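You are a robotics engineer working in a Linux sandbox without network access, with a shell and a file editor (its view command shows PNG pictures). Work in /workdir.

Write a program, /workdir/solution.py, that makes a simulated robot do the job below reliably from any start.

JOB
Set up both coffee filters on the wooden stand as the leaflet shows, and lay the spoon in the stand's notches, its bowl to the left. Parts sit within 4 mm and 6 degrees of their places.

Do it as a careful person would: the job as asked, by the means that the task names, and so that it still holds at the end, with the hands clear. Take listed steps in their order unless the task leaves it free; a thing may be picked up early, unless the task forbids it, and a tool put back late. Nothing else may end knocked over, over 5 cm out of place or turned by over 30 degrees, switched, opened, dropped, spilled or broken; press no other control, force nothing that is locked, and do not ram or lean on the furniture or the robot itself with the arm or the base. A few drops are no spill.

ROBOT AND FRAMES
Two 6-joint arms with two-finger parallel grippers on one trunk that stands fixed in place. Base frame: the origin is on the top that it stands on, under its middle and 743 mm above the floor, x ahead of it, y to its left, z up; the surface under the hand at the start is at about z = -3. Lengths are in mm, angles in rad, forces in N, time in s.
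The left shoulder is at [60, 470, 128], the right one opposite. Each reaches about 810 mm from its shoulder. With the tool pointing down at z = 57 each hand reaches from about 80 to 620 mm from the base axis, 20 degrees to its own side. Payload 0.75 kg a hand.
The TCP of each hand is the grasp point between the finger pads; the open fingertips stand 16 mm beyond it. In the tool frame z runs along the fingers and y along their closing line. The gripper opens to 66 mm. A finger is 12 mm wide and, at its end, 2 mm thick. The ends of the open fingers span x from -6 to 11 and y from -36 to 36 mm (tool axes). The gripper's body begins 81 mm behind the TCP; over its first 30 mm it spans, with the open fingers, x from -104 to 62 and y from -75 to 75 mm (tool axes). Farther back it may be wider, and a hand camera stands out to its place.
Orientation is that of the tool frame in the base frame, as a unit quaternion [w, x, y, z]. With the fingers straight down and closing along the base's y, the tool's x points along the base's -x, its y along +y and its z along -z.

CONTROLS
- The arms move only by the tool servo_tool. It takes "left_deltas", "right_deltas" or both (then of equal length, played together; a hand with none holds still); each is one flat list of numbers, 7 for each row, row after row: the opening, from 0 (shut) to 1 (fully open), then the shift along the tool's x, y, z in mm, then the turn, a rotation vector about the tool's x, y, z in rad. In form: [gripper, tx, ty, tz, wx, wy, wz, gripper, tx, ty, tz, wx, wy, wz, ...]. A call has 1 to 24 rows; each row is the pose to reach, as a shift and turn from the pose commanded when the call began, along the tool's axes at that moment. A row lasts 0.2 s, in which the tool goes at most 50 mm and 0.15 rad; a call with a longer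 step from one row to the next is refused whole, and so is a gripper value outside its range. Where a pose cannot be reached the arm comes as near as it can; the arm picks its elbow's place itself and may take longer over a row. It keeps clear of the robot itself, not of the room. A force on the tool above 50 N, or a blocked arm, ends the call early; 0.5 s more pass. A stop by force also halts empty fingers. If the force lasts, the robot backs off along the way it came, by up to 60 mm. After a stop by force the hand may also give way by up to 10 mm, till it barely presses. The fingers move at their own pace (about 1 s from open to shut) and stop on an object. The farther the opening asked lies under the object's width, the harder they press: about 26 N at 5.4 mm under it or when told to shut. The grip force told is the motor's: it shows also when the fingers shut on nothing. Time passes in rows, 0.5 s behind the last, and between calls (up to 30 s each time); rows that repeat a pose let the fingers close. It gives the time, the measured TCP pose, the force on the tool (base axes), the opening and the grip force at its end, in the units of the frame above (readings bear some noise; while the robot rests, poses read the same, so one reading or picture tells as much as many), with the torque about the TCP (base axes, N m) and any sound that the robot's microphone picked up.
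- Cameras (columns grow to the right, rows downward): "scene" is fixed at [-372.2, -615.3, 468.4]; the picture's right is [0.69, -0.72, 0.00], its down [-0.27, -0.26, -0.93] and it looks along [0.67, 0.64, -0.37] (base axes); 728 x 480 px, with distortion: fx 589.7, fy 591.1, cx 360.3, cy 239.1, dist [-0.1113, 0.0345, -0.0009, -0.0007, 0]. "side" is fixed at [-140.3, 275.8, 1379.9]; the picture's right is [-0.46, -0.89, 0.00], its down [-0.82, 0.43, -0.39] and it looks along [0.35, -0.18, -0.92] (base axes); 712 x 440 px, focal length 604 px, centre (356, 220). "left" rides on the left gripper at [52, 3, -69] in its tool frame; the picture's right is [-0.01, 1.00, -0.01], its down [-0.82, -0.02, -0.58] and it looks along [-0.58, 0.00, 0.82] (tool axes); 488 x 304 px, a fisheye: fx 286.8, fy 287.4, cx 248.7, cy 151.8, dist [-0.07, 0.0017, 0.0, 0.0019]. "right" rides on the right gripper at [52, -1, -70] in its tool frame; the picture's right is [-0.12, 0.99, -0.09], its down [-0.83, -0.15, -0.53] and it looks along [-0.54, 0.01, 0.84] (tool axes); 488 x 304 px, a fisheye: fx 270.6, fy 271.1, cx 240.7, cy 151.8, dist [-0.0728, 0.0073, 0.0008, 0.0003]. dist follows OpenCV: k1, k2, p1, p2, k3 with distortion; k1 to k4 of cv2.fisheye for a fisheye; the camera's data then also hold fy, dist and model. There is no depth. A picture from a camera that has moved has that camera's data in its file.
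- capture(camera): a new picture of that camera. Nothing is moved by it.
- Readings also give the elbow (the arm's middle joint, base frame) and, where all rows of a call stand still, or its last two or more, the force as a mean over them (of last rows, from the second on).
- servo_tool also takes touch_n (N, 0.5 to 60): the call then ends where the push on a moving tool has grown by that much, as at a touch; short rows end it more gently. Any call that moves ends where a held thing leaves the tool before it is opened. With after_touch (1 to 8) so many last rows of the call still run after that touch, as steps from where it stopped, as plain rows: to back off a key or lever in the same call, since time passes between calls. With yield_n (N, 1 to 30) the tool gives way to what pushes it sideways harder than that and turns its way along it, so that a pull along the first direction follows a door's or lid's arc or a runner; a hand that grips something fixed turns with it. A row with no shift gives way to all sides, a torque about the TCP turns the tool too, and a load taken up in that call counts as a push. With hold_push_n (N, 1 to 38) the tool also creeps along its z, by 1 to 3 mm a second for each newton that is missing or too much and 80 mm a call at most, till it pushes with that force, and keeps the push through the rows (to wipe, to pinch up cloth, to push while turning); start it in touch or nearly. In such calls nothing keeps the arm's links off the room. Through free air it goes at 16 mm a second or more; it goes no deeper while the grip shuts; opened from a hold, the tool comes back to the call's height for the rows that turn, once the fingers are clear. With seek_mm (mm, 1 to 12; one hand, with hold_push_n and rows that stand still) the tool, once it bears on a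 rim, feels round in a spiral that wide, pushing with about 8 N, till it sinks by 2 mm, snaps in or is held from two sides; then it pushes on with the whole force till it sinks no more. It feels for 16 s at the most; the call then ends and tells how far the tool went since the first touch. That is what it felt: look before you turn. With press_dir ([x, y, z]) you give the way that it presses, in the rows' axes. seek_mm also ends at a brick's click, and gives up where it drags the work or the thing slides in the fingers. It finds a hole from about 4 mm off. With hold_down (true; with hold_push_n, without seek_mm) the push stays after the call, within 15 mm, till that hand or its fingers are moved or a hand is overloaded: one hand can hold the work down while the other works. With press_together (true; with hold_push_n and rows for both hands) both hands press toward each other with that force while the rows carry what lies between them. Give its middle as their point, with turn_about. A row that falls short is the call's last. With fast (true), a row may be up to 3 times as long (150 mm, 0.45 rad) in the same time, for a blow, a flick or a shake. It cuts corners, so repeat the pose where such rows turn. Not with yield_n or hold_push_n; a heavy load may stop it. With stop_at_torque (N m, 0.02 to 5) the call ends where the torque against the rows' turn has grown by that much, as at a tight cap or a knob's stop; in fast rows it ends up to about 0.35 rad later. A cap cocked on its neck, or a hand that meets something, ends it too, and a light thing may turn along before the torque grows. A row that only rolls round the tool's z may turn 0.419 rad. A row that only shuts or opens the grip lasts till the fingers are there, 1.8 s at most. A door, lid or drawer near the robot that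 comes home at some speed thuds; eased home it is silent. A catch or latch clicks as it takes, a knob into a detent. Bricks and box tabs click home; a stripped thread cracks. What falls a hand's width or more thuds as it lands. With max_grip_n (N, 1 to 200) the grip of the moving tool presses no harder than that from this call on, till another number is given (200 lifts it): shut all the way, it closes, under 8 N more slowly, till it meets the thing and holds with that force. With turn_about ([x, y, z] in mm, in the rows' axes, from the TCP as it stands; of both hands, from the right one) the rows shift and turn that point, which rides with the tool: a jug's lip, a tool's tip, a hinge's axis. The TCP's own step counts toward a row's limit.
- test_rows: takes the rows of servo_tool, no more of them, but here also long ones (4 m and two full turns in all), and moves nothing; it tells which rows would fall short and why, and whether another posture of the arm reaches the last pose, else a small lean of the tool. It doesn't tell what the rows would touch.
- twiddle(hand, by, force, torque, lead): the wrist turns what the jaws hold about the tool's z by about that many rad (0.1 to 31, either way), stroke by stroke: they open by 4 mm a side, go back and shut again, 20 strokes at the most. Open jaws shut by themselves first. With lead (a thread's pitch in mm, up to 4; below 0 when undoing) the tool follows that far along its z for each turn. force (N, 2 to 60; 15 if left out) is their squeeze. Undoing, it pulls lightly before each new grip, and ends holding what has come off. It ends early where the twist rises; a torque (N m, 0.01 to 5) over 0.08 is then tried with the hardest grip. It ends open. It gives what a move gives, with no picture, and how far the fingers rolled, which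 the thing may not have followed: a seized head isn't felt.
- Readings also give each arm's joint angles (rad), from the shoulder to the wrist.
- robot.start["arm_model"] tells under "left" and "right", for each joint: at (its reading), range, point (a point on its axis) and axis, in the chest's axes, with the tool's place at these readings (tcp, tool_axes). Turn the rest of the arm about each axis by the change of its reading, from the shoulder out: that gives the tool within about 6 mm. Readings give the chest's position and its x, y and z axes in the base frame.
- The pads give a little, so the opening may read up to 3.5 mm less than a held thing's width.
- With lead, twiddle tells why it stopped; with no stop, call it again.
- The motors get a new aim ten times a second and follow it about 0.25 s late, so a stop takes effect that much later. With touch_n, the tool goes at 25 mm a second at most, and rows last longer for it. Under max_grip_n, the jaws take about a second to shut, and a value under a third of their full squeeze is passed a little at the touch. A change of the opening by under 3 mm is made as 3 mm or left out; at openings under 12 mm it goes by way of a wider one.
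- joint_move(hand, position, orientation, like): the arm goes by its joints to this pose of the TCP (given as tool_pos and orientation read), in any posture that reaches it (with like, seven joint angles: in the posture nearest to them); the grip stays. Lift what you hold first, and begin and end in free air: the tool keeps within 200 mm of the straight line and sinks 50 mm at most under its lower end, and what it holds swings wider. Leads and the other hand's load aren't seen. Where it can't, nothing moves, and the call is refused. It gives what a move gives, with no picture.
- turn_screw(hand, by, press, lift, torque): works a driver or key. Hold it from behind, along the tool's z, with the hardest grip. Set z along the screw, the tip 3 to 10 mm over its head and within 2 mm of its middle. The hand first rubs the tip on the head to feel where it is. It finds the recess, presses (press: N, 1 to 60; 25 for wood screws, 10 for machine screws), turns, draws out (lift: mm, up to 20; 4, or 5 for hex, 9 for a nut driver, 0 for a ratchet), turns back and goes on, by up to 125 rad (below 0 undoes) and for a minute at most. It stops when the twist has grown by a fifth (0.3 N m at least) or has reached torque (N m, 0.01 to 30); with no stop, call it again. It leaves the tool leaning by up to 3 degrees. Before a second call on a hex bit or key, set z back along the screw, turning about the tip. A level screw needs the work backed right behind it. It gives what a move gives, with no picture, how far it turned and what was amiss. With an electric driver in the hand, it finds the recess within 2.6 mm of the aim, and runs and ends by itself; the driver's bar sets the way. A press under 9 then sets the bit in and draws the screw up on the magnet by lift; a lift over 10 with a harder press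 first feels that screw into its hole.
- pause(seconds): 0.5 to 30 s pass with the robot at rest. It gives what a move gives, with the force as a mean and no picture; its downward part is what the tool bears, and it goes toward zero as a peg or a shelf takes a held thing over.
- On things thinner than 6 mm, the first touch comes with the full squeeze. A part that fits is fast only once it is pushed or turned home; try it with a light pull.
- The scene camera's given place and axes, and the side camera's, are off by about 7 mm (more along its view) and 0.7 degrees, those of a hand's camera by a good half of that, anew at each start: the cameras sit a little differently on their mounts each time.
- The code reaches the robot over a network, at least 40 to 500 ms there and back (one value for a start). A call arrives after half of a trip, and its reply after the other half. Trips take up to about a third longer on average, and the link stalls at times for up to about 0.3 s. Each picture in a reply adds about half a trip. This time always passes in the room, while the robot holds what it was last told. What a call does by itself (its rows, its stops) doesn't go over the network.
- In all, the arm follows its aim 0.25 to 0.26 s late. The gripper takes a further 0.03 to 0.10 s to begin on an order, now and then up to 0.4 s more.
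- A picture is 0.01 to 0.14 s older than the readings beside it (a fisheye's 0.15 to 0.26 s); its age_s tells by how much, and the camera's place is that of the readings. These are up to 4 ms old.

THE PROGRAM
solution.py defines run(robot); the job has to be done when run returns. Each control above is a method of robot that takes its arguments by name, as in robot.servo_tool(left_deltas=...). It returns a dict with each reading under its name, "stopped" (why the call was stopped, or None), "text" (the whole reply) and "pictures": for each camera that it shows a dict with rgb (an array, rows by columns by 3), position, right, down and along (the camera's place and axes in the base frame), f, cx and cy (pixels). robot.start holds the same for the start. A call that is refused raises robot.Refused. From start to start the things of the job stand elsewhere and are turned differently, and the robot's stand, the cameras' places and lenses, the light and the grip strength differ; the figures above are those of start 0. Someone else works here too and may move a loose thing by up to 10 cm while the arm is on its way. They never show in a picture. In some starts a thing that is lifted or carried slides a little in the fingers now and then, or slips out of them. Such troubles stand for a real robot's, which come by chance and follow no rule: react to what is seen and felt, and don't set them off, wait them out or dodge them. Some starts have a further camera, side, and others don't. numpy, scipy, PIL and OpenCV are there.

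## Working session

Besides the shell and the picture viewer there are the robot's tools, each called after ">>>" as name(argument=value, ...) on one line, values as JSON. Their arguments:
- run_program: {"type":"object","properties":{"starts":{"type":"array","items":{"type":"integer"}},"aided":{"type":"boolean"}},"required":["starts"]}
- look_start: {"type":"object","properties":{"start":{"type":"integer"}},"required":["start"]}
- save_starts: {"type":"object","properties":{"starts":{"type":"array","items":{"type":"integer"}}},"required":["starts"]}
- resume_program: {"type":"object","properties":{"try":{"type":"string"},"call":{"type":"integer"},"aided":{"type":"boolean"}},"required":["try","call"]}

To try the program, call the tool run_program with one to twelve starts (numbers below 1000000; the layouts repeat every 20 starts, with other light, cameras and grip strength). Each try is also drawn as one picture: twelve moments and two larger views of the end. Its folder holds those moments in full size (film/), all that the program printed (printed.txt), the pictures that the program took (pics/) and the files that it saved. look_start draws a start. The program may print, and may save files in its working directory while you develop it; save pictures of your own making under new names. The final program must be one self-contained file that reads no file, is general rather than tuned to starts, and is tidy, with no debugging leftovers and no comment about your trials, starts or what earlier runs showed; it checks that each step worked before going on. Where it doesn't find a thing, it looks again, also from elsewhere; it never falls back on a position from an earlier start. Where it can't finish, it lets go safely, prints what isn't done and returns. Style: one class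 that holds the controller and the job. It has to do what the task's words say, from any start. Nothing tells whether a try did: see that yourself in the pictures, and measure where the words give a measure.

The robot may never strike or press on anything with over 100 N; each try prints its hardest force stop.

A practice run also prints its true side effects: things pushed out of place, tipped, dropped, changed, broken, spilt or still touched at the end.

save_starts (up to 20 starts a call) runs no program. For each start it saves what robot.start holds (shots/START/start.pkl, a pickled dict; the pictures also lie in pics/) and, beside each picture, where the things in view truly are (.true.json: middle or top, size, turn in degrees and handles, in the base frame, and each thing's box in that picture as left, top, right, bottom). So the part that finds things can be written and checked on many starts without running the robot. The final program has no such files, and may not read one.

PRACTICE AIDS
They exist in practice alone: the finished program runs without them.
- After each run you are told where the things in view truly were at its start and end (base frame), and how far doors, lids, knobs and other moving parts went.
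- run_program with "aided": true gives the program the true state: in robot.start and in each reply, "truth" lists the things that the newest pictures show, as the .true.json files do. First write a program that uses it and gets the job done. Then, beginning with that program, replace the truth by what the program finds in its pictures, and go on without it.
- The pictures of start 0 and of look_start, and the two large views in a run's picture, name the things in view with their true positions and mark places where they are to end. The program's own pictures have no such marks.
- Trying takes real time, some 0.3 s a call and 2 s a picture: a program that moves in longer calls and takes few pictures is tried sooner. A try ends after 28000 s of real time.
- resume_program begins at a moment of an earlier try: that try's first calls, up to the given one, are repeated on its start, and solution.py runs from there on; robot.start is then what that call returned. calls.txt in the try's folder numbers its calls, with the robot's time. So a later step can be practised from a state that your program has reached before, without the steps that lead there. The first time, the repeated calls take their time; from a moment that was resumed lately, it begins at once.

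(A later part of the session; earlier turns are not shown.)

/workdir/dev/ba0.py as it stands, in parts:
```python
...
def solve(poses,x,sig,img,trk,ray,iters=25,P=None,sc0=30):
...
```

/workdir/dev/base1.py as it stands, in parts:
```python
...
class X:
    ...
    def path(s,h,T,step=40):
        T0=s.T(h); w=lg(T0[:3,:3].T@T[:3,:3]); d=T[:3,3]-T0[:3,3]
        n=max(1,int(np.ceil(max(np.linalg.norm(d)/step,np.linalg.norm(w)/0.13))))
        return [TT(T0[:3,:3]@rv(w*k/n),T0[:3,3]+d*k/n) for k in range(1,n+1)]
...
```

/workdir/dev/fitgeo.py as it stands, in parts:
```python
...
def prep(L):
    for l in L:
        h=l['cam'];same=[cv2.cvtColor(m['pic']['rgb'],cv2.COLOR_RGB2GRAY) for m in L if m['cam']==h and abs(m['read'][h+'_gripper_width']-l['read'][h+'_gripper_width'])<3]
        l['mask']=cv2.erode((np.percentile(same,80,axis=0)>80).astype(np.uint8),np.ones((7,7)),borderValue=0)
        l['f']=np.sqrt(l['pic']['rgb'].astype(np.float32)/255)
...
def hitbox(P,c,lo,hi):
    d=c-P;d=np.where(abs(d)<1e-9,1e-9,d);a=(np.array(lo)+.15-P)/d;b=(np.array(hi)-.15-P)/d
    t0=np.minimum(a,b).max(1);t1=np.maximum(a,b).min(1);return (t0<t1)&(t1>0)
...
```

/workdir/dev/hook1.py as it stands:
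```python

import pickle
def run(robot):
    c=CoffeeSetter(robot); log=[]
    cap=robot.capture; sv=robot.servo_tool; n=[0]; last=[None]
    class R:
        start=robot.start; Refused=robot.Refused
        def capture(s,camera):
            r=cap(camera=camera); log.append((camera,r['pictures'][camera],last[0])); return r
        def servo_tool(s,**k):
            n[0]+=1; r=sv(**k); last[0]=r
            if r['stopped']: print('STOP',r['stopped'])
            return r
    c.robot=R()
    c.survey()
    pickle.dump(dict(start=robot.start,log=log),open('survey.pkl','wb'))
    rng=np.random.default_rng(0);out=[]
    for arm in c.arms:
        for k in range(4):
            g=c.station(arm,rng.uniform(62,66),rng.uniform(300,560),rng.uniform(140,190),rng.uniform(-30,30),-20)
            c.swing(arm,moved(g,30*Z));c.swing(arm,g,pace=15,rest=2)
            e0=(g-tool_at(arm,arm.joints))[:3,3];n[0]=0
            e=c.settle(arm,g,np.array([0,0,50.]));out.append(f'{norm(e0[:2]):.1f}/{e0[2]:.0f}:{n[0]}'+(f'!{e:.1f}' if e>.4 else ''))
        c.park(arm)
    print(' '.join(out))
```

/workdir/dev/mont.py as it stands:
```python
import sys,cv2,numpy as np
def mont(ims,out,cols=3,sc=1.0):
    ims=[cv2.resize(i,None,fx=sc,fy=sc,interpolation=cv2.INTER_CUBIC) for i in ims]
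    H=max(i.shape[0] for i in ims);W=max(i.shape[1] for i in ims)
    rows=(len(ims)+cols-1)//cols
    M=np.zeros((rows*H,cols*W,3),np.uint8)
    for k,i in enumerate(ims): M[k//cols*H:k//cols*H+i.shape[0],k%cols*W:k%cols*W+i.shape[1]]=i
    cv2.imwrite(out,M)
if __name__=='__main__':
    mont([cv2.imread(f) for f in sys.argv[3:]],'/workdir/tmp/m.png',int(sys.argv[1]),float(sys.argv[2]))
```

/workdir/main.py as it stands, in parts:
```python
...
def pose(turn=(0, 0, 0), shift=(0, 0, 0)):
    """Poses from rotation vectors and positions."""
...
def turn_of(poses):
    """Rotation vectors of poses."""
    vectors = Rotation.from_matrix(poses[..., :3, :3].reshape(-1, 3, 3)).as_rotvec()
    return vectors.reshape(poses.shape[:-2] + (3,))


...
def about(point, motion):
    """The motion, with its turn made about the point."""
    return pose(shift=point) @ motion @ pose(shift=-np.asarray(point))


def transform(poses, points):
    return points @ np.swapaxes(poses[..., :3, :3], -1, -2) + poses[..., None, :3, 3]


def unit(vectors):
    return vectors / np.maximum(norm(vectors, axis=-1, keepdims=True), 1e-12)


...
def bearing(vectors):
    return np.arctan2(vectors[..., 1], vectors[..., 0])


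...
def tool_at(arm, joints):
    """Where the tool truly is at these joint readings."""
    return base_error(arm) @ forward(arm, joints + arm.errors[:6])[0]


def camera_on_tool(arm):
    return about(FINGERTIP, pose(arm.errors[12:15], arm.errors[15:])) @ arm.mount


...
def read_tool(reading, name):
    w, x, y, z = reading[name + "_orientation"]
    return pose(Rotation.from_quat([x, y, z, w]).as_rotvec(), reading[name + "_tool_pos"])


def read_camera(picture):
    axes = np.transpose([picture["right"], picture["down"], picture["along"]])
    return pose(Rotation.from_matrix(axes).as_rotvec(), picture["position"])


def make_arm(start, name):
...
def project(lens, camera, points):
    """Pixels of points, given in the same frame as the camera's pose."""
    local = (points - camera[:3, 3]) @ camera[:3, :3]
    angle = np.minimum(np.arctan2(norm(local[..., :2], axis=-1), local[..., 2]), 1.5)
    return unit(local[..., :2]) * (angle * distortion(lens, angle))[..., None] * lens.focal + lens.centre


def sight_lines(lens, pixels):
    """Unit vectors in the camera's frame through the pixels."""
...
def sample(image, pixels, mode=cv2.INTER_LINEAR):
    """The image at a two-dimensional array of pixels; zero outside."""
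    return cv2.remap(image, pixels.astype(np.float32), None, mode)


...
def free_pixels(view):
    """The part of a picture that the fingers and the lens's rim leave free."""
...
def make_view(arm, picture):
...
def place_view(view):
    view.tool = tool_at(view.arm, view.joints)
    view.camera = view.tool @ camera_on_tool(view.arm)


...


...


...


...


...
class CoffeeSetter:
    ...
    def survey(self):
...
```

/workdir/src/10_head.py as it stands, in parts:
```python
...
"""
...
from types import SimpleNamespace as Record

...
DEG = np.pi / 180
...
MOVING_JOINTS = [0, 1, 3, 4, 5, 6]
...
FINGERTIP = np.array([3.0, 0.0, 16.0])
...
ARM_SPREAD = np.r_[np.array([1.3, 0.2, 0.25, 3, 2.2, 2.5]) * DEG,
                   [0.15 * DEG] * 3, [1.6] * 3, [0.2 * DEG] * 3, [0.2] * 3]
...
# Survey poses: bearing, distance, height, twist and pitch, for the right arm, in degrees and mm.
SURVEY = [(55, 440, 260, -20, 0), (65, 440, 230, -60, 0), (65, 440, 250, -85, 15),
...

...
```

```bash
cd /workdir && cat > src/30_fit.py <<'EOF'


# ---------------------------------------------------------------- shapes of the things
# A shape gives the edges that an eye sees, as rows of a point and a direction in the
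# thing's own frame. That frame lies in the middle of the thing's underside.

def line(start, end, count, trim=0.1):
    start, end = np.array(start, float), np.array(end, float)
    share = np.linspace(trim, 1 - trim, count)[:, None]
    return np.c_[start + share * (end - start), np.tile(unit(end - start), (count, 1))]


def ring(eye, radius, height, count=48, facing=0, outside=None, inside=None):
    """A level circle: all of it, its near or far half, or what shows past another circle."""
    angle = np.arange(count) * 2 * np.pi / count
    outward = np.c_[np.cos(angle), np.sin(angle), 0 * angle]
    points = radius * outward + height * Z
    sight = unit(eye - points)
    seen = facing * (sight * outward).sum(1) >= 0.02 * abs(facing)
    for other, sign in ((outside, 1), (inside, -1)):
        if other:
            passing = points + sight * (other[1] - height) / np.maximum(sight[:, 2:], 0.01)
            seen &= sign * (norm(passing[:, :2], axis=1) - other[0]) > 1
    return np.c_[points, np.cross(Z, outward)][seen]


def flanks(eye, low_radius, low, high_radius, high, count):
    """The two outlines of an upright cone."""
    radius = low_radius + (high_radius - low_radius) * (eye[2] - low) / (high - low)
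    if radius > 0.8 * norm(eye[:2]):
        return np.zeros((0, 6))
    angles = bearing(eye) + np.array([-1, 1]) * np.arccos(radius / norm(eye[:2]))
    return np.vstack([line(low_radius * way + low * Z, high_radius * way + high * Z, count, 0.15)
                      for way in np.c_[np.cos(angles), np.sin(angles), [0, 0]]])


def unhidden(eye, edges, boxes):
    sight = eye - edges[:, :3] + 1e-9
    seen = np.ones(len(edges), bool)
    for low, high in np.array(boxes, float):
        passing = np.stack([low + 0.15 - edges[:, :3], high - 0.15 - edges[:, :3]]) / sight
        seen &= passing.max(0).min(1) < np.maximum(passing.min(0).max(1), 0)
    return edges[seen]


def glass_shape(eye):
    return [ring(eye, 29, 72), ring(eye, 26.8, 72), ring(eye, 24, 0, facing=1),
            flanks(eye, 24, 0, 29, 72, 10), ring(eye, 23.3, 22.7, facing=-1),
            ring(eye, 23.3, 22.7, facing=1), ring(eye, 22.1, 9, facing=1)]


def plate_shape(eye):
    return [ring(eye, 41, 7.5, 64, outside=(30, 19)), ring(eye, 30, 19), ring(eye, 28.3, 19),
            ring(eye, 30, 8.3, facing=1), ring(eye, 28.3, 9, inside=(28.3, 19))]


def cup_shape(eye):
    return [ring(eye, 24.9, 56), ring(eye, 27, 55.7), ring(eye, 26.5, 0, facing=1),
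            flanks(eye, 26.5, 0, 26.5, 56, 10), ring(eye, 24.6, 19, inside=(24.9, 56))]


def disc_shape(eye):
    return [ring(eye, 22.5, 1.8, outside=(8, 25)), ring(eye, 5.7, 31.5, 16, facing=-1),
            ring(eye, 5.7, 19, 16, facing=1), flanks(eye, 6, 20, 6, 30, 3)]


def lid_shape(eye):
    return [ring(eye, 29.5, 9.2, 64, facing=-1, outside=(9, 21)), ring(eye, 29.5, 7.5, 64, facing=1),
            ring(eye, 7.5, 25, 20, facing=-1), ring(eye, 7.7, 13.4, 20, facing=1),
            flanks(eye, 7.9, 14, 7.9, 23, 3)]


def stand_shape(eye):
    edges = [line((-110, v, z), (110, v, z), 30, 0.02)
             for v, z in ((-65, 0), (-65, 10), (-22, 10), (-22, 16), (65, 16), (65, 0))]
    for u in (-110, 110):
        edges += [line((u, -65, 0), (u, 65, 0), 20), line((u, -65, 10), (u, -22, 10), 8),
                  line((u, -22, 16), (u, 65, 16), 14)]
    boxes = [((-110, -65, 0), (110, 65, 10)), ((-110, -22, 0), (110, 65, 16))]
    for u in (-4, 54):
        boxes += [((u - 5, near, 0), (u + 5, far, top))
                  for near, far, top in ((-59, -35, 17.5), (-59, -56, 23.5), (-38, -35, 23.5))]
        for side in (-1, 1):
            edges += [line((u + 5 * side, -59, 10), (u + 5 * side, -35, 10), 6)]
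            edges += [line((u - 5, 12 * side - 47, z), (u + 5, 12 * side - 47, z), 3, 0.2)
                      for z in (10, 23.5)]
    recesses = [circle + np.r_[middle, 0, 0, 0] for middle in RECESSES * (X + Y)
                for circle in (ring(eye - middle, 26, 16, 40), ring(eye - middle, 26, 10, 40, inside=(24.5, 16)))]
    return [unhidden(eye, np.vstack(edges), boxes), *recesses]


def finger_shape(eye):
    return [line(np.multiply(start, (1, side, 1)) - FINGERTIP, np.multiply(end, (1, side, 1)) - FINGERTIP,
                 count, 1.2 / count)
            for side in (-1, 1)
            for start, end, count in (((7.8, 35.4, 16), (15.5, 54.6, -25), 16),
                                      ((7.8, 33.15, 16), (-1.8, 33.15, 16), 5),
                                      ((-1.8, 33.15, 16), (-20.2, 38.95, -25), 16))]


# ---------------------------------------------------------------- fitting shapes to pictures

def find_edges(tone, pixels, normals, reach):
    """How far along each normal the strongest edge lies, and its contrast."""
    steps = np.arange(-reach - 1, reach + 1.01, 0.25)
    track, along = pixels[:, None] + normals[:, None] * steps[:, None], normals[:, None, ::-1] * (1, -1)
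    profile = sum(sample(tone, track + k * along, cv2.INTER_CUBIC) for k in (-1, 0, 1)) / 3
    slope = norm(profile[:, 6:] - profile[:, :-6], axis=2)
    best = slope[:, 1:-1].argmax(1) + 1
    before, peak, after = (slope[np.arange(len(best)), best + k] for k in (-1, 0, 1))
    true_peak = (peak >= before) & (peak >= after)
    between = 0.125 * (before - after) / np.minimum(before - 2 * peak + after, -1e-9)
    return steps[best + 3] + between * true_peak, peak * true_peak


def drawn_edges(view, thing):
    """The thing's edges that a view should show: points, pixels and normals in the picture."""
    eye = (inv(thing.frame) @ view.camera)[:3, 3] / thing.scale
    edges = np.vstack(thing.kind.shape(eye))
    points = transform(thing.frame, thing.scale * edges[:, :3])
    pixels, ahead = project(view.lens, view.camera,
                            np.stack([points, points + 0.1 * edges[:, 3:] @ thing.frame[:3, :3].T]))
    seen = sample(view.free, pixels[None], cv2.INTER_NEAREST)[0] > 0
    return points[seen], pixels[seen], unit(ahead - pixels)[seen, ::-1] * (1, -1)


def fit(thing, views, spread, reaches, wobble=VIEW_SPREAD):
    """The thing, moved onto its edges in the views.

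    spread tells how far it may turn, shift and grow; wobble how far each camera may be off.
    """
    start, thing = thing, Record(**vars(thing))
    change = np.zeros(7)
    for reach in reaches:
        normal, pull = np.diag(1 / np.square(spread)), -change / np.square(spread)
        for view in views:
            points, pixels, normals = drawn_edges(view, thing)
            if len(points) < 12:
                continue
            offsets, contrast = find_edges(view.tone, pixels, normals, reach)
            weights = (np.minimum(contrast / 0.06, 1) / (1 + (3 * offsets / reach) ** 2) / max(0.5, reach / 3)) ** 2
            shifted = project(view.lens, view.camera, points[:, None] + 0.01 * np.eye(3))
            slopes = ((shifted - pixels[:, None]) * normals[:, None]).sum(2) / 0.01
            levers = points - thing.frame[:3, 3]
            rows = np.c_[np.cross(levers, slopes), slopes, (levers * slopes).sum(1),
                         np.cross(points - view.camera[:3, 3], slopes), slopes, offsets]
            sums = rows.T @ (rows * weights[:, None])
            sums -= sums[:, 7:13] @ np.linalg.solve(sums[7:13, 7:13] + np.diag(1 / wobble ** 2), sums[7:13])
            normal, pull = normal + sums[:7, :7], pull + sums[:7, 13]
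        change += np.linalg.solve(normal, pull)
        thing.frame = about(start.frame[:3, 3], pose(change[:3], change[3:6])) @ start.frame
        thing.scale = start.scale * (1 + change[6])
    return thing
EOF
cat > src/40_cal.py <<'EOF'


# ---------------------------------------------------------------- calibration

def fit_mount(arm, views):
    """Correct the camera's place on the hand by the outline of the open fingers."""
    tone = np.sqrt(np.mean([view.rgb for view in views], 0, np.float32) / 255)
    mean = Record(lens=views[0].lens, camera=arm.mount, tone=tone, free=np.ones(tone.shape[:2], np.uint8))
    fingers = Record(kind=Record(shape=finger_shape), frame=pose(shift=FINGERTIP), scale=1.0)
    fingers = fit(fingers, [mean], np.r_[[0.15 * DEG] * 3, 3, 3, 3, 1e-6],
                  (24, 20, 16, 12, 8, 6, 4, 3, 2, 2, 1.5, 1.5), VIEW_SPREAD / 100)
    arm.mount = pose(shift=FINGERTIP) @ inv(fingers.frame) @ arm.mount


def match_features(views):
    """Features seen in three views or more, as view, feature and sight line of each sighting."""
    sift = cv2.SIFT_create(contrastThreshold=0.02, enable_precise_upscale=True)
    rays, looks, pairs = [], [], []
    for view in views:
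        marks, look = sift.detectAndCompute(cv2.cvtColor(view.rgb, cv2.COLOR_RGB2GRAY), view.free)
        look = np.ones((0, 128)) if look is None else look
        rays.append(sight_lines(view.lens, np.reshape([mark.pt for mark in marks], (-1, 2))))
        looks.append(np.sqrt(look / look.sum(1, keepdims=True)))
    first = np.cumsum([0] + [len(look) for look in looks])
    for i, j in combinations([n for n, look in enumerate(looks) if len(look) >= 12], 2):
        alike = looks[i] @ looks[j].T
        best, (second, nearest) = alike.argmax(1), 1 - np.partition(alike, -2)[:, -2:].T
        here = np.flatnonzero((nearest < 0.6 * second) & (alike.argmax(0)[best] == np.arange(len(best))))
        one, other = views[i].camera, views[j].camera
        skew = np.cross(rays[i][here] @ one[:3, :3].T, rays[j][best[here]] @ other[:3, :3].T)
        here = here[np.abs(skew @ unit((one - other)[:3, 3])) < 0.15]
        if len(here) >= 12:
            flat = [ray[:, :2] / ray[:, 2:] for ray in (rays[i][here], rays[j][best[here]])]
            agree = cv2.findEssentialMat(*flat, np.eye(3), cv2.RANSAC, 0.999, PIXEL)[1]
            if agree is not None and agree.sum() >= 12:
                here = here[agree[:, 0] > 0]
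                pairs.extend(zip(first[i] + here, first[j] + best[here]))
    links = sparse.coo_matrix((np.ones(len(pairs)), np.reshape(pairs, (-1, 2)).T), (first[-1],) * 2)
    feature = connected_components(links, directed=False)[1]
    keep = np.bincount(feature)[feature] >= 3
    return (np.repeat(np.arange(len(views)), np.diff(first))[keep],
            np.unique(feature[keep], return_inverse=True)[1], np.vstack(rays)[keep])


def camera_slopes(arms, views):
    """How each view's camera turns and shifts with each error of the arms."""
    slopes = np.zeros((len(views), 6, len(arms), len(ARM_SPREAD)))
    for a, arm in enumerate(arms):
        own = [n for n, view in enumerate(views) if view.arm is arm]
        joints = np.array([views[n].joints for n in own])
        cameras = tool_at(arm, joints) @ camera_on_tool(arm)
        for k, step in enumerate(1e-5 * np.eye(len(ARM_SPREAD))):
            varied = Record(**{**vars(arm), "errors": arm.errors + step})
            after = tool_at(varied, joints) @ camera_on_tool(varied)
            slopes[own, :, a, k] = np.c_[turn_of(after @ inv(cameras)), (after - cameras)[:, :3, 3]] / 1e-5
    return slopes.reshape(6 * len(views), -1)


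def block_rows(blocks, columns, count):
    """A sparse matrix with one block in each row of blocks."""
    shape = len(blocks) * blocks.shape[1], count * blocks.shape[2]
    return sparse.bsr_matrix((blocks, columns, np.arange(len(blocks) + 1)), shape).tocsr()


def calibrate(arms, views):
    """Find the arms' errors by bundle adjustment; give the room's points that were fixed well."""
    seen_in, feature, rays = match_features(views)
    count = feature.max() + 1
    gather = sparse.csr_matrix((np.ones(len(feature)), (feature, np.arange(len(feature)))))
    sideways = unit(np.cross(rays, Y))
    across = np.stack([sideways, np.cross(rays, sideways)], 1)
    spread = np.r_[np.tile(ARM_SPREAD, len(arms)), np.tile(VIEW_SPREAD, len(views))]
    errors = np.concatenate([arm.errors for arm in arms] + [np.zeros(6 * len(views))])
    weights, distance = np.ones(len(rays)), np.full(len(rays), 400.0)
    for tolerance in np.maximum(0.6, 30 * 0.72 ** np.arange(24)):
        cameras = np.array([about(view.camera[:3, 3], pose(wobble[:3], wobble[3:])) @ view.camera
                            for view, wobble in zip(views, errors[-6 * len(views):].reshape(-1, 6))])
        eyes, planes = cameras[seen_in, :3, 3], across @ np.swapaxes(cameras[seen_in, :3, :3], 1, 2)
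        ahead = np.cross(planes[:, 0], planes[:, 1])
        for _ in range(2):
            stiff = (np.swapaxes(planes, 1, 2) @ planes + 1e-5 * np.eye(3)) * (weights / distance ** 2)[:, None, None]
            total = (gather @ stiff.reshape(-1, 9)).reshape(-1, 3, 3)
            guesses = (stiff @ (eyes + distance[:, None] * ahead)[..., None])[..., 0]
            points = np.linalg.solve(total, (gather @ guesses)[..., None])[..., 0]
            sight = points[feature] - eyes
            distance = np.clip(norm(sight, axis=1), 120, 5000)
            misses = (planes @ unit(sight)[..., None])[..., 0] / PIXEL
            weights = (1 + (norm(misses, axis=1) / tolerance) ** 2) ** -1.5
        trust = np.sqrt(weights)[:, None] / max(0.35, tolerance / 3)
        by_point = (planes / PIXEL - misses[..., None] * unit(sight)[:, None]) * (trust / distance[:, None])[..., None]
        by_camera = np.concatenate([np.cross(by_point, sight[:, None]), -by_point], 2)
        doubt = inv((gather @ (np.swapaxes(by_point, 1, 2) @ by_point).reshape(-1, 9)).reshape(-1, 3, 3) + 1e-6 * np.eye(3))
        rows = sparse.hstack([block_rows(by_camera, seen_in, len(views)), (misses * trust).reshape(-1, 1)]).tocsr()
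        coupling = rows.T @ block_rows(by_point, feature, count)
        sums = (rows.T @ rows - coupling @ block_rows(doubt, np.arange(count), count) @ coupling.T).toarray()
        slopes = np.c_[camera_slopes(arms, views), np.eye(6 * len(views))]
        errors = errors - np.linalg.solve(slopes.T @ sums[:-1, :-1] @ slopes + np.diag(spread ** -2),
                                          slopes.T @ sums[:-1, -1] + errors / spread ** 2)
        for arm, found in zip(arms, errors[:-6 * len(views)].reshape(len(arms), -1)):
            arm.errors = found
        for view in views:
            place_view(view)
    calibrate.info = seen_in, norm(misses, axis=1), inv(slopes.T @ sums[:-1, :-1] @ slopes + np.diag(spread ** -2)), errors  #DEV
    return points[(np.trace(doubt, axis1=1, axis2=2) < 25) & (gather @ (weights > 0.3) >= 3)]
EOF
python3 - <<'EOF'
s=open('/workdir/src/10_head.py').read()
s=s.replace("from types import","from itertools import combinations\nfrom types import")
s=s.replace("# Survey poses","VIEW_SPREAD = np.r_[[0.04 * DEG] * 3, [0.2] * 3]  # of one picture's camera pose\nPIXEL = 1 / 280  # the angle that a pixel spans\n# Survey poses")
s+="\n# The things, at their usual size.\nRECESSES = np.array([[-56.0, 18, 10], [56, 18, 10]])\n"
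open('/workdir/src/10_head.py','w').write(s)
EOF
cat > mk <<'EOF'
#!/bin/bash
# ./mk [hook files] : builds main.py (with #DEV lines), final.py (without) and solution.py (main + hooks, or final)
cd /workdir; cat src/*.py > main.py; grep -v '#DEV' main.py > final.py
if [ $# -gt 0 ]; then cat main.py "$@" > solution.py; else cp final.py solution.py; fi
python3 -c "import ast;ast.parse(open('solution.py').read());ast.parse(open('final.py').read())"
EOF
cat > dev/c1.py <<'EOF'
import sys,pickle,time,json; sys.path[:0]=['.','dev']
from main import *
from mont import mont
np.set_printoptions(precision=2,suppress=True,linewidth=200)
def load(run):
    D=pickle.load(open(f'runs/{run}/survey.pkl','rb'));arms={h:make_arm(D['start'],h) for h in('left','right')};views=[]
    for h,arm in arms.items():
        for c,p,r in D['log']:
            if c==h: arm.joints=np.array(r[h+'_joint angles'])[MOVING_JOINTS];views.append(make_view(arm,p));views[-1].m=inv(read_tool(r,h))@read_camera(p)@inv(arm.mount)
    return list(arms.values()),views
if __name__=='__main__':
  for run in sys.argv[1:]:
    t=time.time();arms,views=load(run)
    for arm in arms:
        m=arm.mount;own=[v for v in views if v.arm is arm];fit_mount(arm,own);M=np.array([v.m for v in own])
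        print(' mount',(arm.mount-m)[:3,3],turn_of(arm.mount@inv(m))/DEG,'read',M[:,:3,3].mean(0),M[:,:3,3].std(0),turn_of(M).std(0)/DEG)
    for v in views: place_view(v);v.free=free_pixels(v)
    P=calibrate(arms,views);im,e,C,x=calibrate.info
    print(run,f'{time.time()-t:.1f}s',len(P),(e<1).mean().round(2),np.median(e[e<2]).round(2),np.bincount(im[e<1],minlength=len(views)))
    for a in(0,1): print('  ',x[18*a:][:9]/DEG,x[18*a+9:][:3],x[18*a+12:][:3]/DEG,'sd',np.sqrt(np.diag(C))[18*a:][:6]/DEG)
    pickle.dump((arms,views,P),open(f'tmp/{run}.pkl','wb'))
EOF
./mk dev/hook1.py; python3 dev/c1.py 009_start{0,1,3,4,7,8,10,12}
```

```text
 mount [3.9  0.87 0.68] [-0.12 -0.02  0.12] read [-0.02 -0.05 -0.07] [0.15 0.15 0.12] [0.05 0.05 0.03]
 mount [2.23 0.91 2.2 ] [-0.04  0.02  0.  ] read [-0.08 -0.06  0.09] [0.15 0.13 0.14] [0.05 0.06 0.05]
009_start0 6.2s 250 0.72 0.23 [114 107  74  38  38  81  34   0   0   1  21  60  73  59  55 127  82  62  35  17  69  39  13   0   0  50  79  75  56  59]
   [ 0.97  0.13  0.32 -4.37  2.   -0.24 -0.04  0.05 -0.01] [-0.09 -2.07  0.7 ] [ 0.06  0.04 -0.01] sd [0.21 0.12 0.11 0.04 0.08 0.21]
   [ 0.01 -0.03 -0.08  0.21  1.77  0.34 -0.06 -0.05  0.  ] [ 0.09  2.07 -0.7 ] [-0.3   0.01 -0.01] sd [0.21 0.11 0.09 0.03 0.07 0.21]
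 mount [ 1.12 -4.1  -1.  ] [-0.08 -0.02 -0.09] read [-0.27 -0.12 -0.03] [0.09 0.17 0.13] [0.06 0.06 0.04]
 mount [-2.79  0.75 -8.56] [-0.09 -0.11  0.23] read [-0.04 -0.11  0.11] [0.2  0.15 0.19] [0.06 0.06 0.03]
009_start1 4.4s 247 0.7 0.23 [112  52  21  34   0  39  29   0   0   0  22  44  61  48  71 115 134  96  99  35  90  85  28   0   2  24  60  63  92  64]
   [ 0.25  0.26  0.1  -1.25 -0.55 -0.62  0.18 -0.09 -0.  ] [-0.   -0.56 -0.88] [ 0.09 -0.02 -0.01] sd [0.21 0.13 0.12 0.06 0.1  0.21]
   [ 0.24  0.33 -0.05 -0.44 -1.    0.17 -0.05  0.09  0.  ] [0.   0.56 0.88] [-0.01 -0.26 -0.02] sd [0.21 0.11 0.09 0.03 0.07 0.2 ]
 mount [ 1.52  7.45 -5.67] [ 0.06 -0.1  -0.01] read [-0.21 -0.19 -0.14] [0.23 0.18 0.12] [0.04 0.03 0.03]
 mount [ 2.37 -0.15  0.48] [-0.17 -0.04  0.36] read [-0.11  0.1  -0.08] [0.13 0.15 0.12] [0.06 0.04 0.04]
009_start3 4.2s 226 0.72 0.21 [106  73  30  25  73  44   7   0   0  49  67  56  67  33 115  96  71  61  20  83  52  13   0   0  31  38  49  61  70]
   [-0.98  0.1  -0.07  1.6   1.12 -0.37 -0.09  0.12  0.01] [ 0.26 -0.44  1.67] [ 0.09 -0.19 -0.01] sd [0.21 0.12 0.1  0.03 0.07 0.21]
   [ 1.84  0.07 -0.02 -4.6  -1.57 -2.6  -0.15 -0.12  0.02] [-0.26  0.44 -1.67] [-0.29 -0.07 -0.02] sd [0.21 0.12 0.11 0.03 0.08 0.21]
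 mount [ 2.03  1.79 -3.94] [-0.14  0.    0.12] read [0.02 0.06 0.03] [0.16 0.14 0.13] [0.06 0.06 0.05]
 mount [-3.56  2.34  4.63] [ 0.12 -0.11  0.  ] read [0.12 0.16 0.15] [0.2  0.16 0.14] [0.06 0.06 0.05]
009_start4 6.0s 238 0.67 0.23 [123  95  75  52  27  52  54  17   3   3  39  98  77  79  86  81  90  78  59   3  24  46   4  18  67  54  57  73]
   [ 0.    0.26 -0.26  0.51 -0.54 -2.89  0.12 -0.04 -0.  ] [-0.06  0.32 -0.6 ] [ 0.15 -0.03  0.  ] sd [0.21 0.1  0.09 0.04 0.07 0.2 ]
   [-0.64  0.21 -0.09  1.54  0.14 -0.06 -0.04  0.04 -0.01] [ 0.06 -0.32  0.6 ] [-0.04 -0.23 -0.01] sd [0.21 0.12 0.11 0.05 0.09 0.21]
 mount [0.41 3.29 2.44] [0.05 0.01 0.05] read [ 0.18 -0.13  0.03] [0.14 0.11 0.14] [0.05 0.06 0.04]
 mount [ 3.02 -0.89 -2.13] [-0.17  0.07  0.29] read [-0.15  0.07  0.15] [0.15 0.1  0.17] [0.06 0.05 0.04]
009_start7 5.8s 270 0.7 0.22 [125 111  71  30  27  77  52  11   1   2  48  91 104  62  46 148 125  66  44  51  93  67  26   1   7  38  66  62  68  53]
   [-0.12 -0.    0.    2.77 -3.08  3.31 -0.07 -0.12  0.  ] [-0.14  2.06 -0.22] [ 0.32 -0.05 -0.04] sd [0.21 0.11 0.09 0.03 0.07 0.2 ]
   [-1.6  -0.11 -0.32  2.7   0.79 -0.2   0.1   0.12 -0.02] [ 0.14 -2.06  0.22] [ 0.1   0.09 -0.02] sd [0.21 0.1  0.09 0.03 0.07 0.2 ]
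 mount [-0.35 -1.32  1.62] [-0.22 -0.03  0.08] read [ 0.1   0.12 -0.09] [0.16 0.16 0.17] [0.08 0.06 0.05]
 mount [ 1.57  3.9  -4.1 ] [0.02 0.02 0.08] read [-0.14 -0.06  0.15] [0.14 0.16 0.17] [0.07 0.07 0.06]
009_start8 5.8s 285 0.7 0.23 [135 130  94 111  33 137 126  49   7   6  35  46  44  74  87 132  92  37  47   4  62  53  23   0   0  39  65  84  51  63]
   [ 1.07  0.1  -0.24 -2.78 -1.88  1.13  0.13 -0.02 -0.01] [-0.08 -1.94 -0.14] [ 0.02 -0.14 -0.02] sd [0.21 0.11 0.1  0.03 0.08 0.2 ]
   [ 0.22 -0.06 -0.23 -1.88 -0.76  1.74 -0.11  0.02  0.  ] [0.08 1.94 0.14] [-0.09 -0.11  0.  ] sd [0.21 0.11 0.1  0.04 0.08 0.21]
 mount [-1.54  4.84 -0.42] [ 0.01  0.08 -0.11] read [ 0.15 -0.16  0.03] [0.15 0.15 0.13] [0.07 0.1  0.03]
 mount [-2.28  1.2   5.03] [ 0.02 -0.07  0.09] read [0.12 0.03 0.08] [0.18 0.16 0.2 ] [0.07 0.09 0.05]
009_start10 3.2s 221 0.79 0.21 [ 86  94  79  83  35 100  88  30   0   0   4  24  14  19  48  95  72  32  14   9  67  25   1   0   0  21  30  33  41  50]
   [ 1.41  0.06 -0.11 -3.79 -2.14 -1.14  0.17 -0.01 -0.02] [-0.09 -0.81 -0.97] [ 0.1  -0.16 -0.  ] sd [0.21 0.12 0.12 0.03 0.1  0.21]
   [ 0.4   0.13  0.01 -1.43 -1.35  0.72 -0.03  0.01  0.01] [0.09 0.81 0.98] [-0.19 -0.3  -0.01] sd [0.21 0.13 0.12 0.04 0.09 0.21]
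 mount [ 5.35  0.74 -5.98] [ 0.12 -0.03 -0.2 ] read [-0.06 -0.06  0.09] [0.19 0.22 0.14] [0.08 0.09 0.05]
 mount [ 1.48  2.95 -3.48] [ 0.01 -0.1   0.21] read [-0.13  0.17  0.04] [0.15 0.16 0.14] [0.07 0.09 0.04]
009_start12 3.7s 179 0.74 0.21 [75 76 62 46 50 90 55 37  5  7 28 23 22 36 62 62 42 28  9  0 24  9  1  0  0 18 20 30 16 30]
   [-0.18  0.16  0.11  0.72  0.03 -0.12 -0.03  0.02  0.  ] [ 0.05 -0.9   0.22] [ 0.06  0.02 -0.  ] sd [0.21 0.11 0.1  0.03 0.08 0.2 ]
   [ 0.34  0.2   0.23 -1.54  0.36  1.39 -0.   -0.02  0.  ] [-0.05  0.9  -0.22] [-0.09 -0.14  0.  ] sd [0.21 0.14 0.12 0.06 0.1  0.21]
```

```bash
cd /workdir && cat > dev/c2.py <<'EOF'
from c1 import *
def truth(s):
    T={}
    for c in ['side','scene','left','right']:
        for t in json.load(open(f'shots/{s}/pics/000_{c}.true.json'))['things']: T[(t['name'],tuple(t['centre']))]=t
    return list(T.values())
if __name__=='__main__':
  ims=[]
  for s in (1,4,7,12):
    arms,views,P=pickle.load(open(f'tmp/009_start{s}.pkl','rb'));z=[t for t in truth(s) if t['name']=='white board'][0]['foot_top_z'][1]
    gy,gx=np.meshgrid(np.arange(620,-620,-1.3),np.arange(720,-80,-1.3));G=np.dstack([gx,gy,0*gx+z]);A=0;W=1e-6
    for v in views:
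        px=project(v.lens,v.camera,G);d=G-v.camera[:3,3];w=(sample(v.free,px)*(unit(d)[...,2])**8)[...,None];A=A+sample(v.rgb,px)*w;W=W+w
    im=np.uint8(A/W)[:,:,::-1].copy()
    for p in P: cv2.circle(im,(int((620-p[1])/1.3),int((720-p[0])/1.3)),2,(0,0,255) if p[2]>z+40 else (0,255,0),-1)
    ims.append(im)
  mont(ims,'tmp/m.png',2)
EOF
python3 dev/c2.py
```

```text
(no output)
```

View /workdir/tmp/m.png

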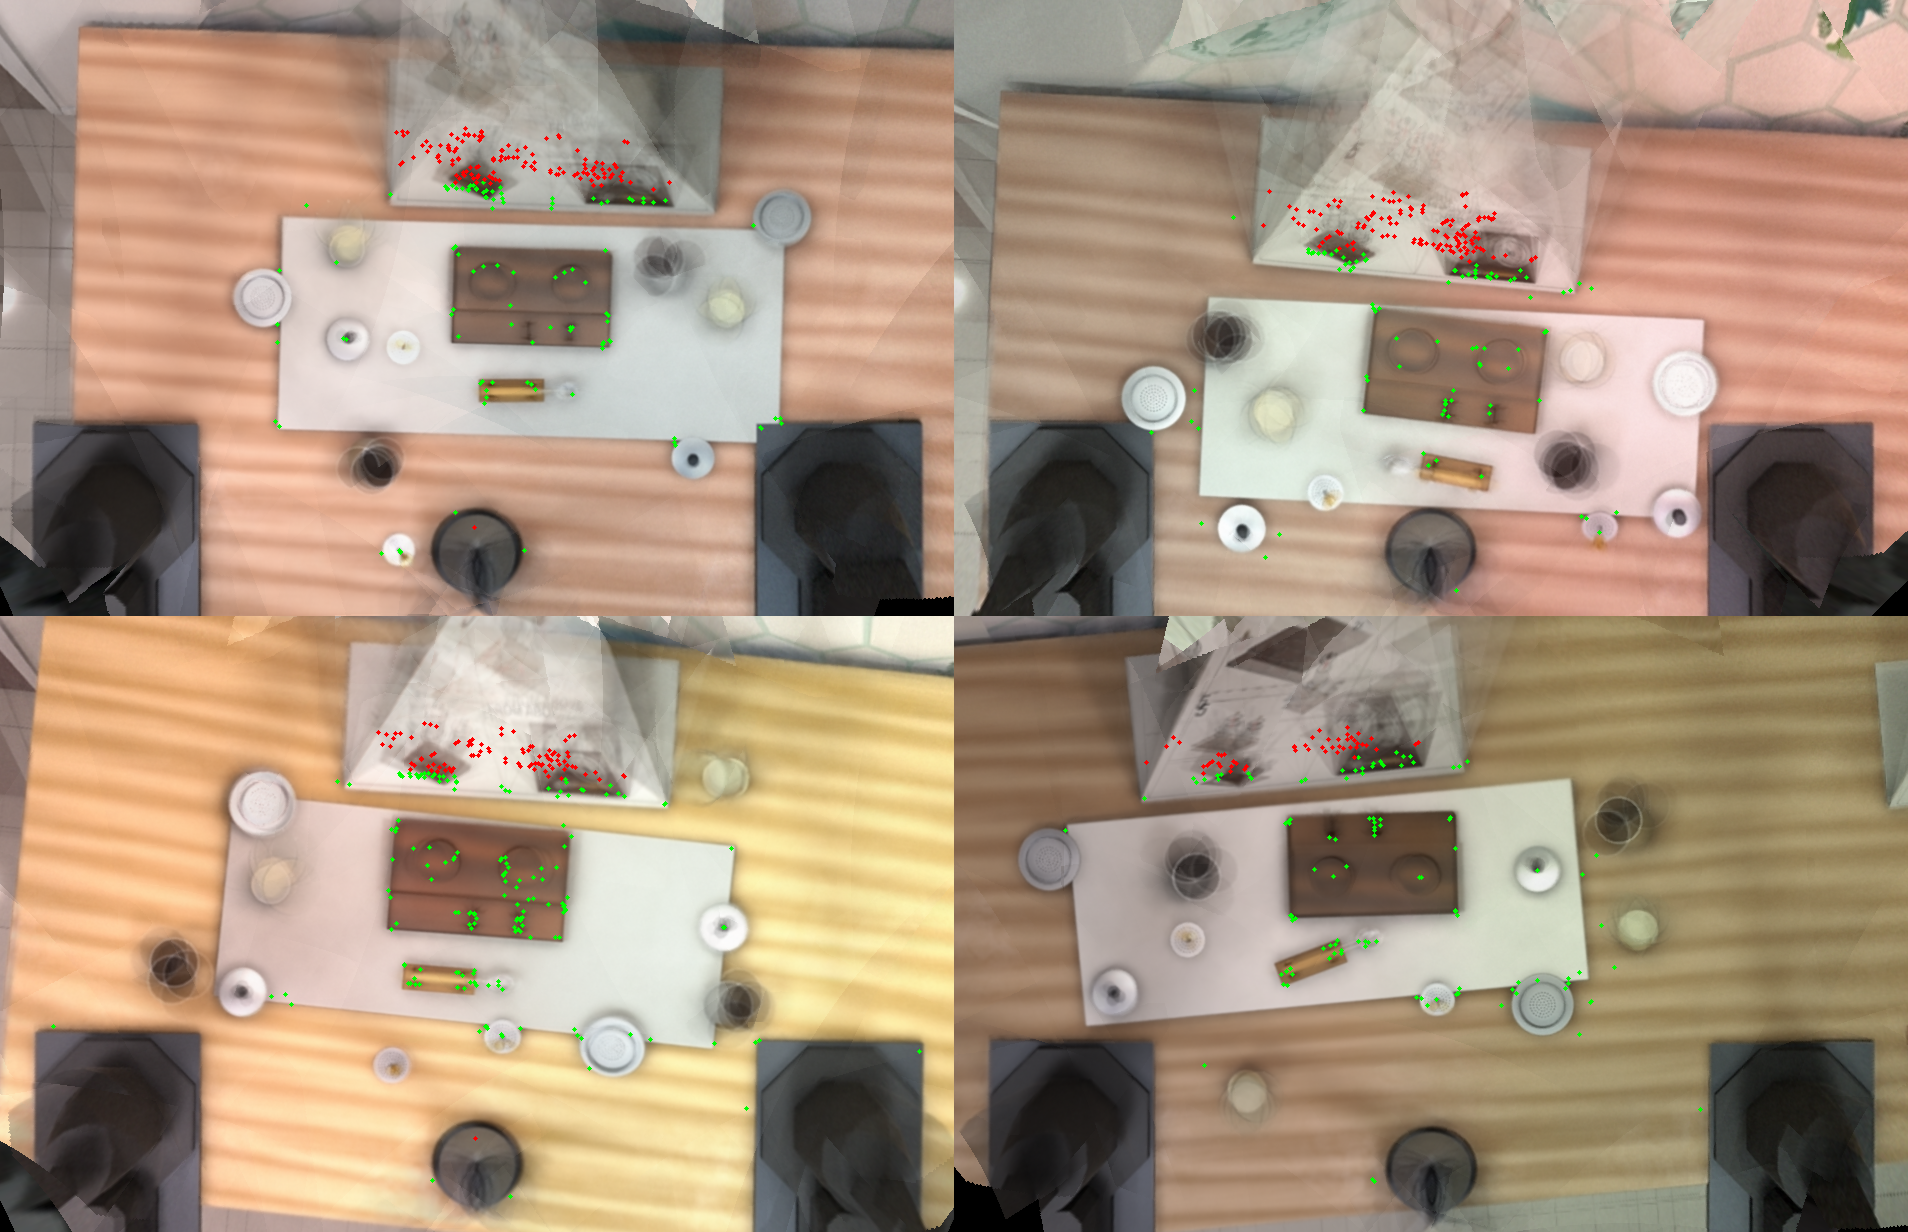

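```bash
cd /workdir
cat > tmp/sp.py <<'EOF'
import sys;sys.path.insert(0,'dev')
from geo import *
L=load('006_start2','005_start2');print([(i,l['tag']) for i,l in enumerate(L)])
ims=[]
for l in L:
    if l['tag']=='spoon':
        c=px(l,np.array([[278,54,25.]]))[0];z=2.6;M=np.array([[-z,0,450+z*c[0]],[0,-z,200+z*c[1]]])
        ims.append(cv2.warpAffine(l['pic']['rgb'][:,:,::-1].copy(),M,(900,400),flags=cv2.INTER_CUBIC))
mont(ims,'tmp/m.png',2)
EOF
python3 tmp/sp.py; python3 -c "
import sys;sys.path.insert(0,'dev')
from c2 import *
for s in (2,10,4):
  for t in truth(s):
    if 'spoon' in t['name'] or 'board' in t['name'] or 'leaflet' in t['name']: print({k:v for k,v in t.items() if k!='box'})
"
```

```text
[(0, 'notch'), (1, 'notch'), (2, 'recess'), (3, 'spoon'), (4, 'spoon'), (5, 'spoon'), (6, 'cup'), (7, 'cup'), (8, 'cup'), (9, 'glass'), (10, 'glass'), (11, 'glass'), (12, 'lid'), (13, 'lid'), (14, 'lid'), (15, 'disc'), (16, 'disc'), (17, 'plate'), (18, 'plate'), (19, 'plate'), (20, 'plate'), (21, 'none'), (22, 'hand'), (23, 'hand'), (24, 'hand'), (25, 'hand'), (26, 'hand'), (27, 'hand'), (28, 'hand'), (29, 'hand'), (30, 'hand'), (31, 'hand'), (32, 'hand'), (33, 'hand'), (34, 'hand')]
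{'name': 'coffee spoon', 'centre': [280.0, 54.0, 25.0], 'size': [145.0, 23.0, 11.0], 'yaw': 86.0, 'tilt': 0, 'foot_top_z': [20.0, 31.0]}
{'name': 'spoon rest', 'centre': [282.0, 83.0, 16.0], 'size': [97.0, 34.0, 20.0], 'yaw': 86.0, 'tilt': 0, 'foot_top_z': [6.0, 26.0]}
{'name': 'white board', 'centre': [360.0, 41.0, 1.0], 'size': [649.0, 264.0, 10.0], 'yaw': -94.0, 'tilt': 0, 'foot_top_z': [-3.0, 6.0]}
{'name': 'coffee set leaflet', 'centre': [608.0, 10.0, 129.0], 'size': [420.0, 193.0, 265.0], 'yaw': -94.0, 'tilt': 0, 'foot_top_z': [-3.0, 262.0]}
{'name': 'coffee spoon', 'centre': [250.0, -9.0, 22.0], 'size': [125.0, 19.0, 9.0], 'yaw': 96.0, 'tilt': 0, 'foot_top_z': [18.0, 27.0]}
{'name': 'white board', 'centre': [339.0, 0.0, 1.0], 'size': [695.0, 265.0, 10.0], 'yaw': -84.0, 'tilt': 0, 'foot_top_z': [-4.0, 6.0]}
{'name': 'spoon rest', 'centre': [248.0, 17.0, 14.0], 'size': [83.0, 30.0, 18.0], 'yaw': 96.0, 'tilt': 0, 'foot_top_z': [6.0, 23.0]}
{'name': 'coffee set leaflet', 'centre': [597.0, 69.0, 129.0], 'size': [420.0, 193.0, 265.0], 'yaw': -85.0, 'tilt': 0, 'foot_top_z': [-4.0, 261.0]}
{'name': 'coffee spoon', 'centre': [112.0, -4.0, 24.0], 'size': [140.0, 22.0, 10.0], 'yaw': -101.0, 'tilt': 0, 'foot_top_z': [19.0, 29.0]}
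{'name': 'coffee set leaflet', 'centre': [455.0, 14.0, 129.0], 'size': [420.0, 193.0, 265.0], 'yaw': -95.0, 'tilt': 0, 'foot_top_z': [-4.0, 261.0]}
{'name': 'white board', 'centre': [189.0, -26.0, 1.0], 'size': [646.0, 261.0, 9.0], 'yaw': -93.0, 'tilt': 0, 'foot_top_z': [-4.0, 5.0]}
{'name': 'spoon rest', 'centre': [107.0, -32.0, 15.0], 'size': [93.0, 33.0, 20.0], 'yaw': -101.0, 'tilt': 0, 'foot_top_z': [5.0, 25.0]}
```

View /workdir/tmp/m.png

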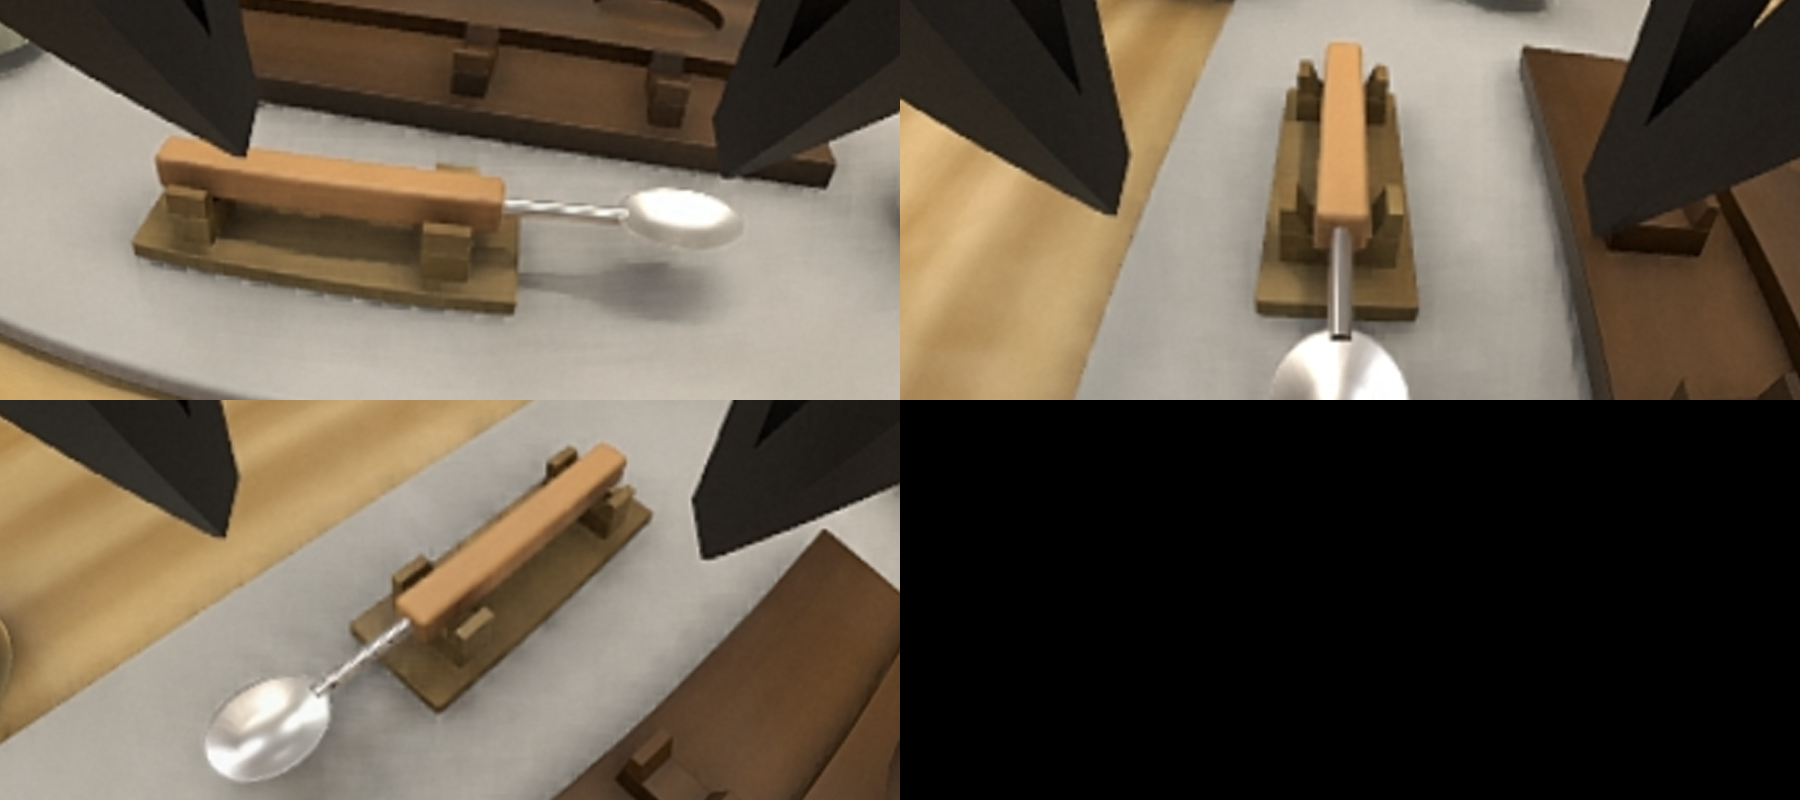

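```bash
cd /workdir && cat > tmp/sp2.py <<'EOF'
import sys;sys.path.insert(0,'dev')
from fitgeo import *
L=[l for l in load('006_start2','005_start2') if l['tag'] not in('hand',)];prep(L)
L2=[l for l in load('005_start2','005_start2') if 'T' in l];prep(L2)
L2=sorted(L2,key=lambda l:np.linalg.norm(l['T'][:3,3]-[280,54,20]))[:14]
U=lambda v:v/np.linalg.norm(v,axis=-1,keepdims=True)
def cat(*E): return np.vstack([e[0] for e in E]),np.vstack([e[1] for e in E]),np.ones(sum(len(e[0]) for e in E),bool)
def rbox(c,cen,half,rho,ns):
    E=[];cen=np.array(cen);half=np.array(half)
    for k in range(3):
        i,j=(k+1)%3,(k+2)%3;e=np.eye(3)[k]
        for s in(-1,1):
            n=s*U(np.cross(e,c-cen));q=cen+np.sign(n)*(half-rho);n=s*U(np.cross(e,c-q));q=cen+np.sign(n)*(half-rho)+rho*n
            if abs(U(c-q)@e)<.9: E.append(line(q-e*half,q+e*half,ns[k],.5/ns[k]+.05))
    return E
def spoon(p,c):
    E=rbox(c,[0,0,5],[p['a'],p['b'],p['h']],p['rho'],(20,4,3))+rbox(c,[-52,0,p['zn']],[11,p['rn'],p['rn']],p['rn'],(8,1,1))[:2]
    ax=np.array([p['ba'],p['bb'],p['bc']]);o=np.array([p['bx'],0,p['bz']]);e=(c-o)/ax;d=np.linalg.norm(e);e/=d;u=U(np.cross(e,[1,0,0]));v=np.cross(e,u);t=np.arange(28)[:,None]*2*np.pi/28
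    E.append((o+ax*(e/d+np.sqrt(1-1/d**2)*(u*np.cos(t)+v*np.sin(t))),U(ax*(v*np.cos(t)-u*np.sin(t)))))
    return cat(*E)
par=dict(x=279,y=83,z=20,yaw=86,s=1.073,a=40,b=5,h=5,rho=1.2,zn=5,rn=1.8,ba=15,bb=10.5,bc=2.5,bx=-80,bz=4)
par,_=fit(L[3:6]+L2,spoon,par,dict(x=5,y=5,z=2,yaw=2),rads=(6,6,4,3))
sig={k:1.5 for k in par};del sig['s'];sig['h']=.2
par,ims=fit(L[3:6]+L2,spoon,par,sig,rads=(4,4,3,3,2,2,2,1.5,1.5,1.2,1.2),show=[0,1,2],crop=(600,330),zoom=2.3)
def rest(p,c):
    a,b,h=p['a'],p['b'],p['h'];E=[]
    for s in(-1,1):
        for z in(0,h): E+=[line([-a,s*b,z],[a,s*b,z],20),line([s*a,-b,z],[s*a,b,z],10)]
    P,T,_=cat(*E);return P,T,~np.any([hitbox(P,c,*bx) for bx in[([-a,-b,0],[a,b,h]),([-40,-5,13],[40,5,23]),([-34,-12,0],[-24,12,19]),([24,-12,0],[34,12,19])]],0)
p2=dict(x=par['x'],y=par['y'],z=6.3,yaw=86,s=1.073,a=45,b=16,h=4);sig={k:1.5 for k in p2};del sig['s']
_,im2=fit(L[3:6]+L2,rest,p2,sig,rads=(4,4,3,3,2,2,2,1.5,1.5,1.2,1.2),show=[0,1,2],crop=(600,330),zoom=2.3)
mont(ims+im2,'tmp/m.png',3)
EOF
python3 tmp/sp2.py
```

```text
med 0.62 639 x=278.88(0.4) y=84.32(0.5) z=20.46(0.5) yaw=86.14(0.1)
med 0.18 616 x=279.00(0.4) y=84.39(0.5) z=20.51(0.5) yaw=86.07(0.1) a=39.79(0.2) b=5.03(0.1) h=4.96(0.1) rho=1.96(0.3) zn=5.88(0.2) rn=0.99(0.1) ba=14.78(0.1) bb=10.06(0.1) bc=1.71(0.7) bx=-79.84(0.3) bz=5.88(0.1)
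med 0.21 410 x=278.80(0.4) y=84.50(0.6) z=6.77(0.7) yaw=86.04(0.1) a=44.96(0.2) b=16.10(0.1) h=3.86(0.1)
```

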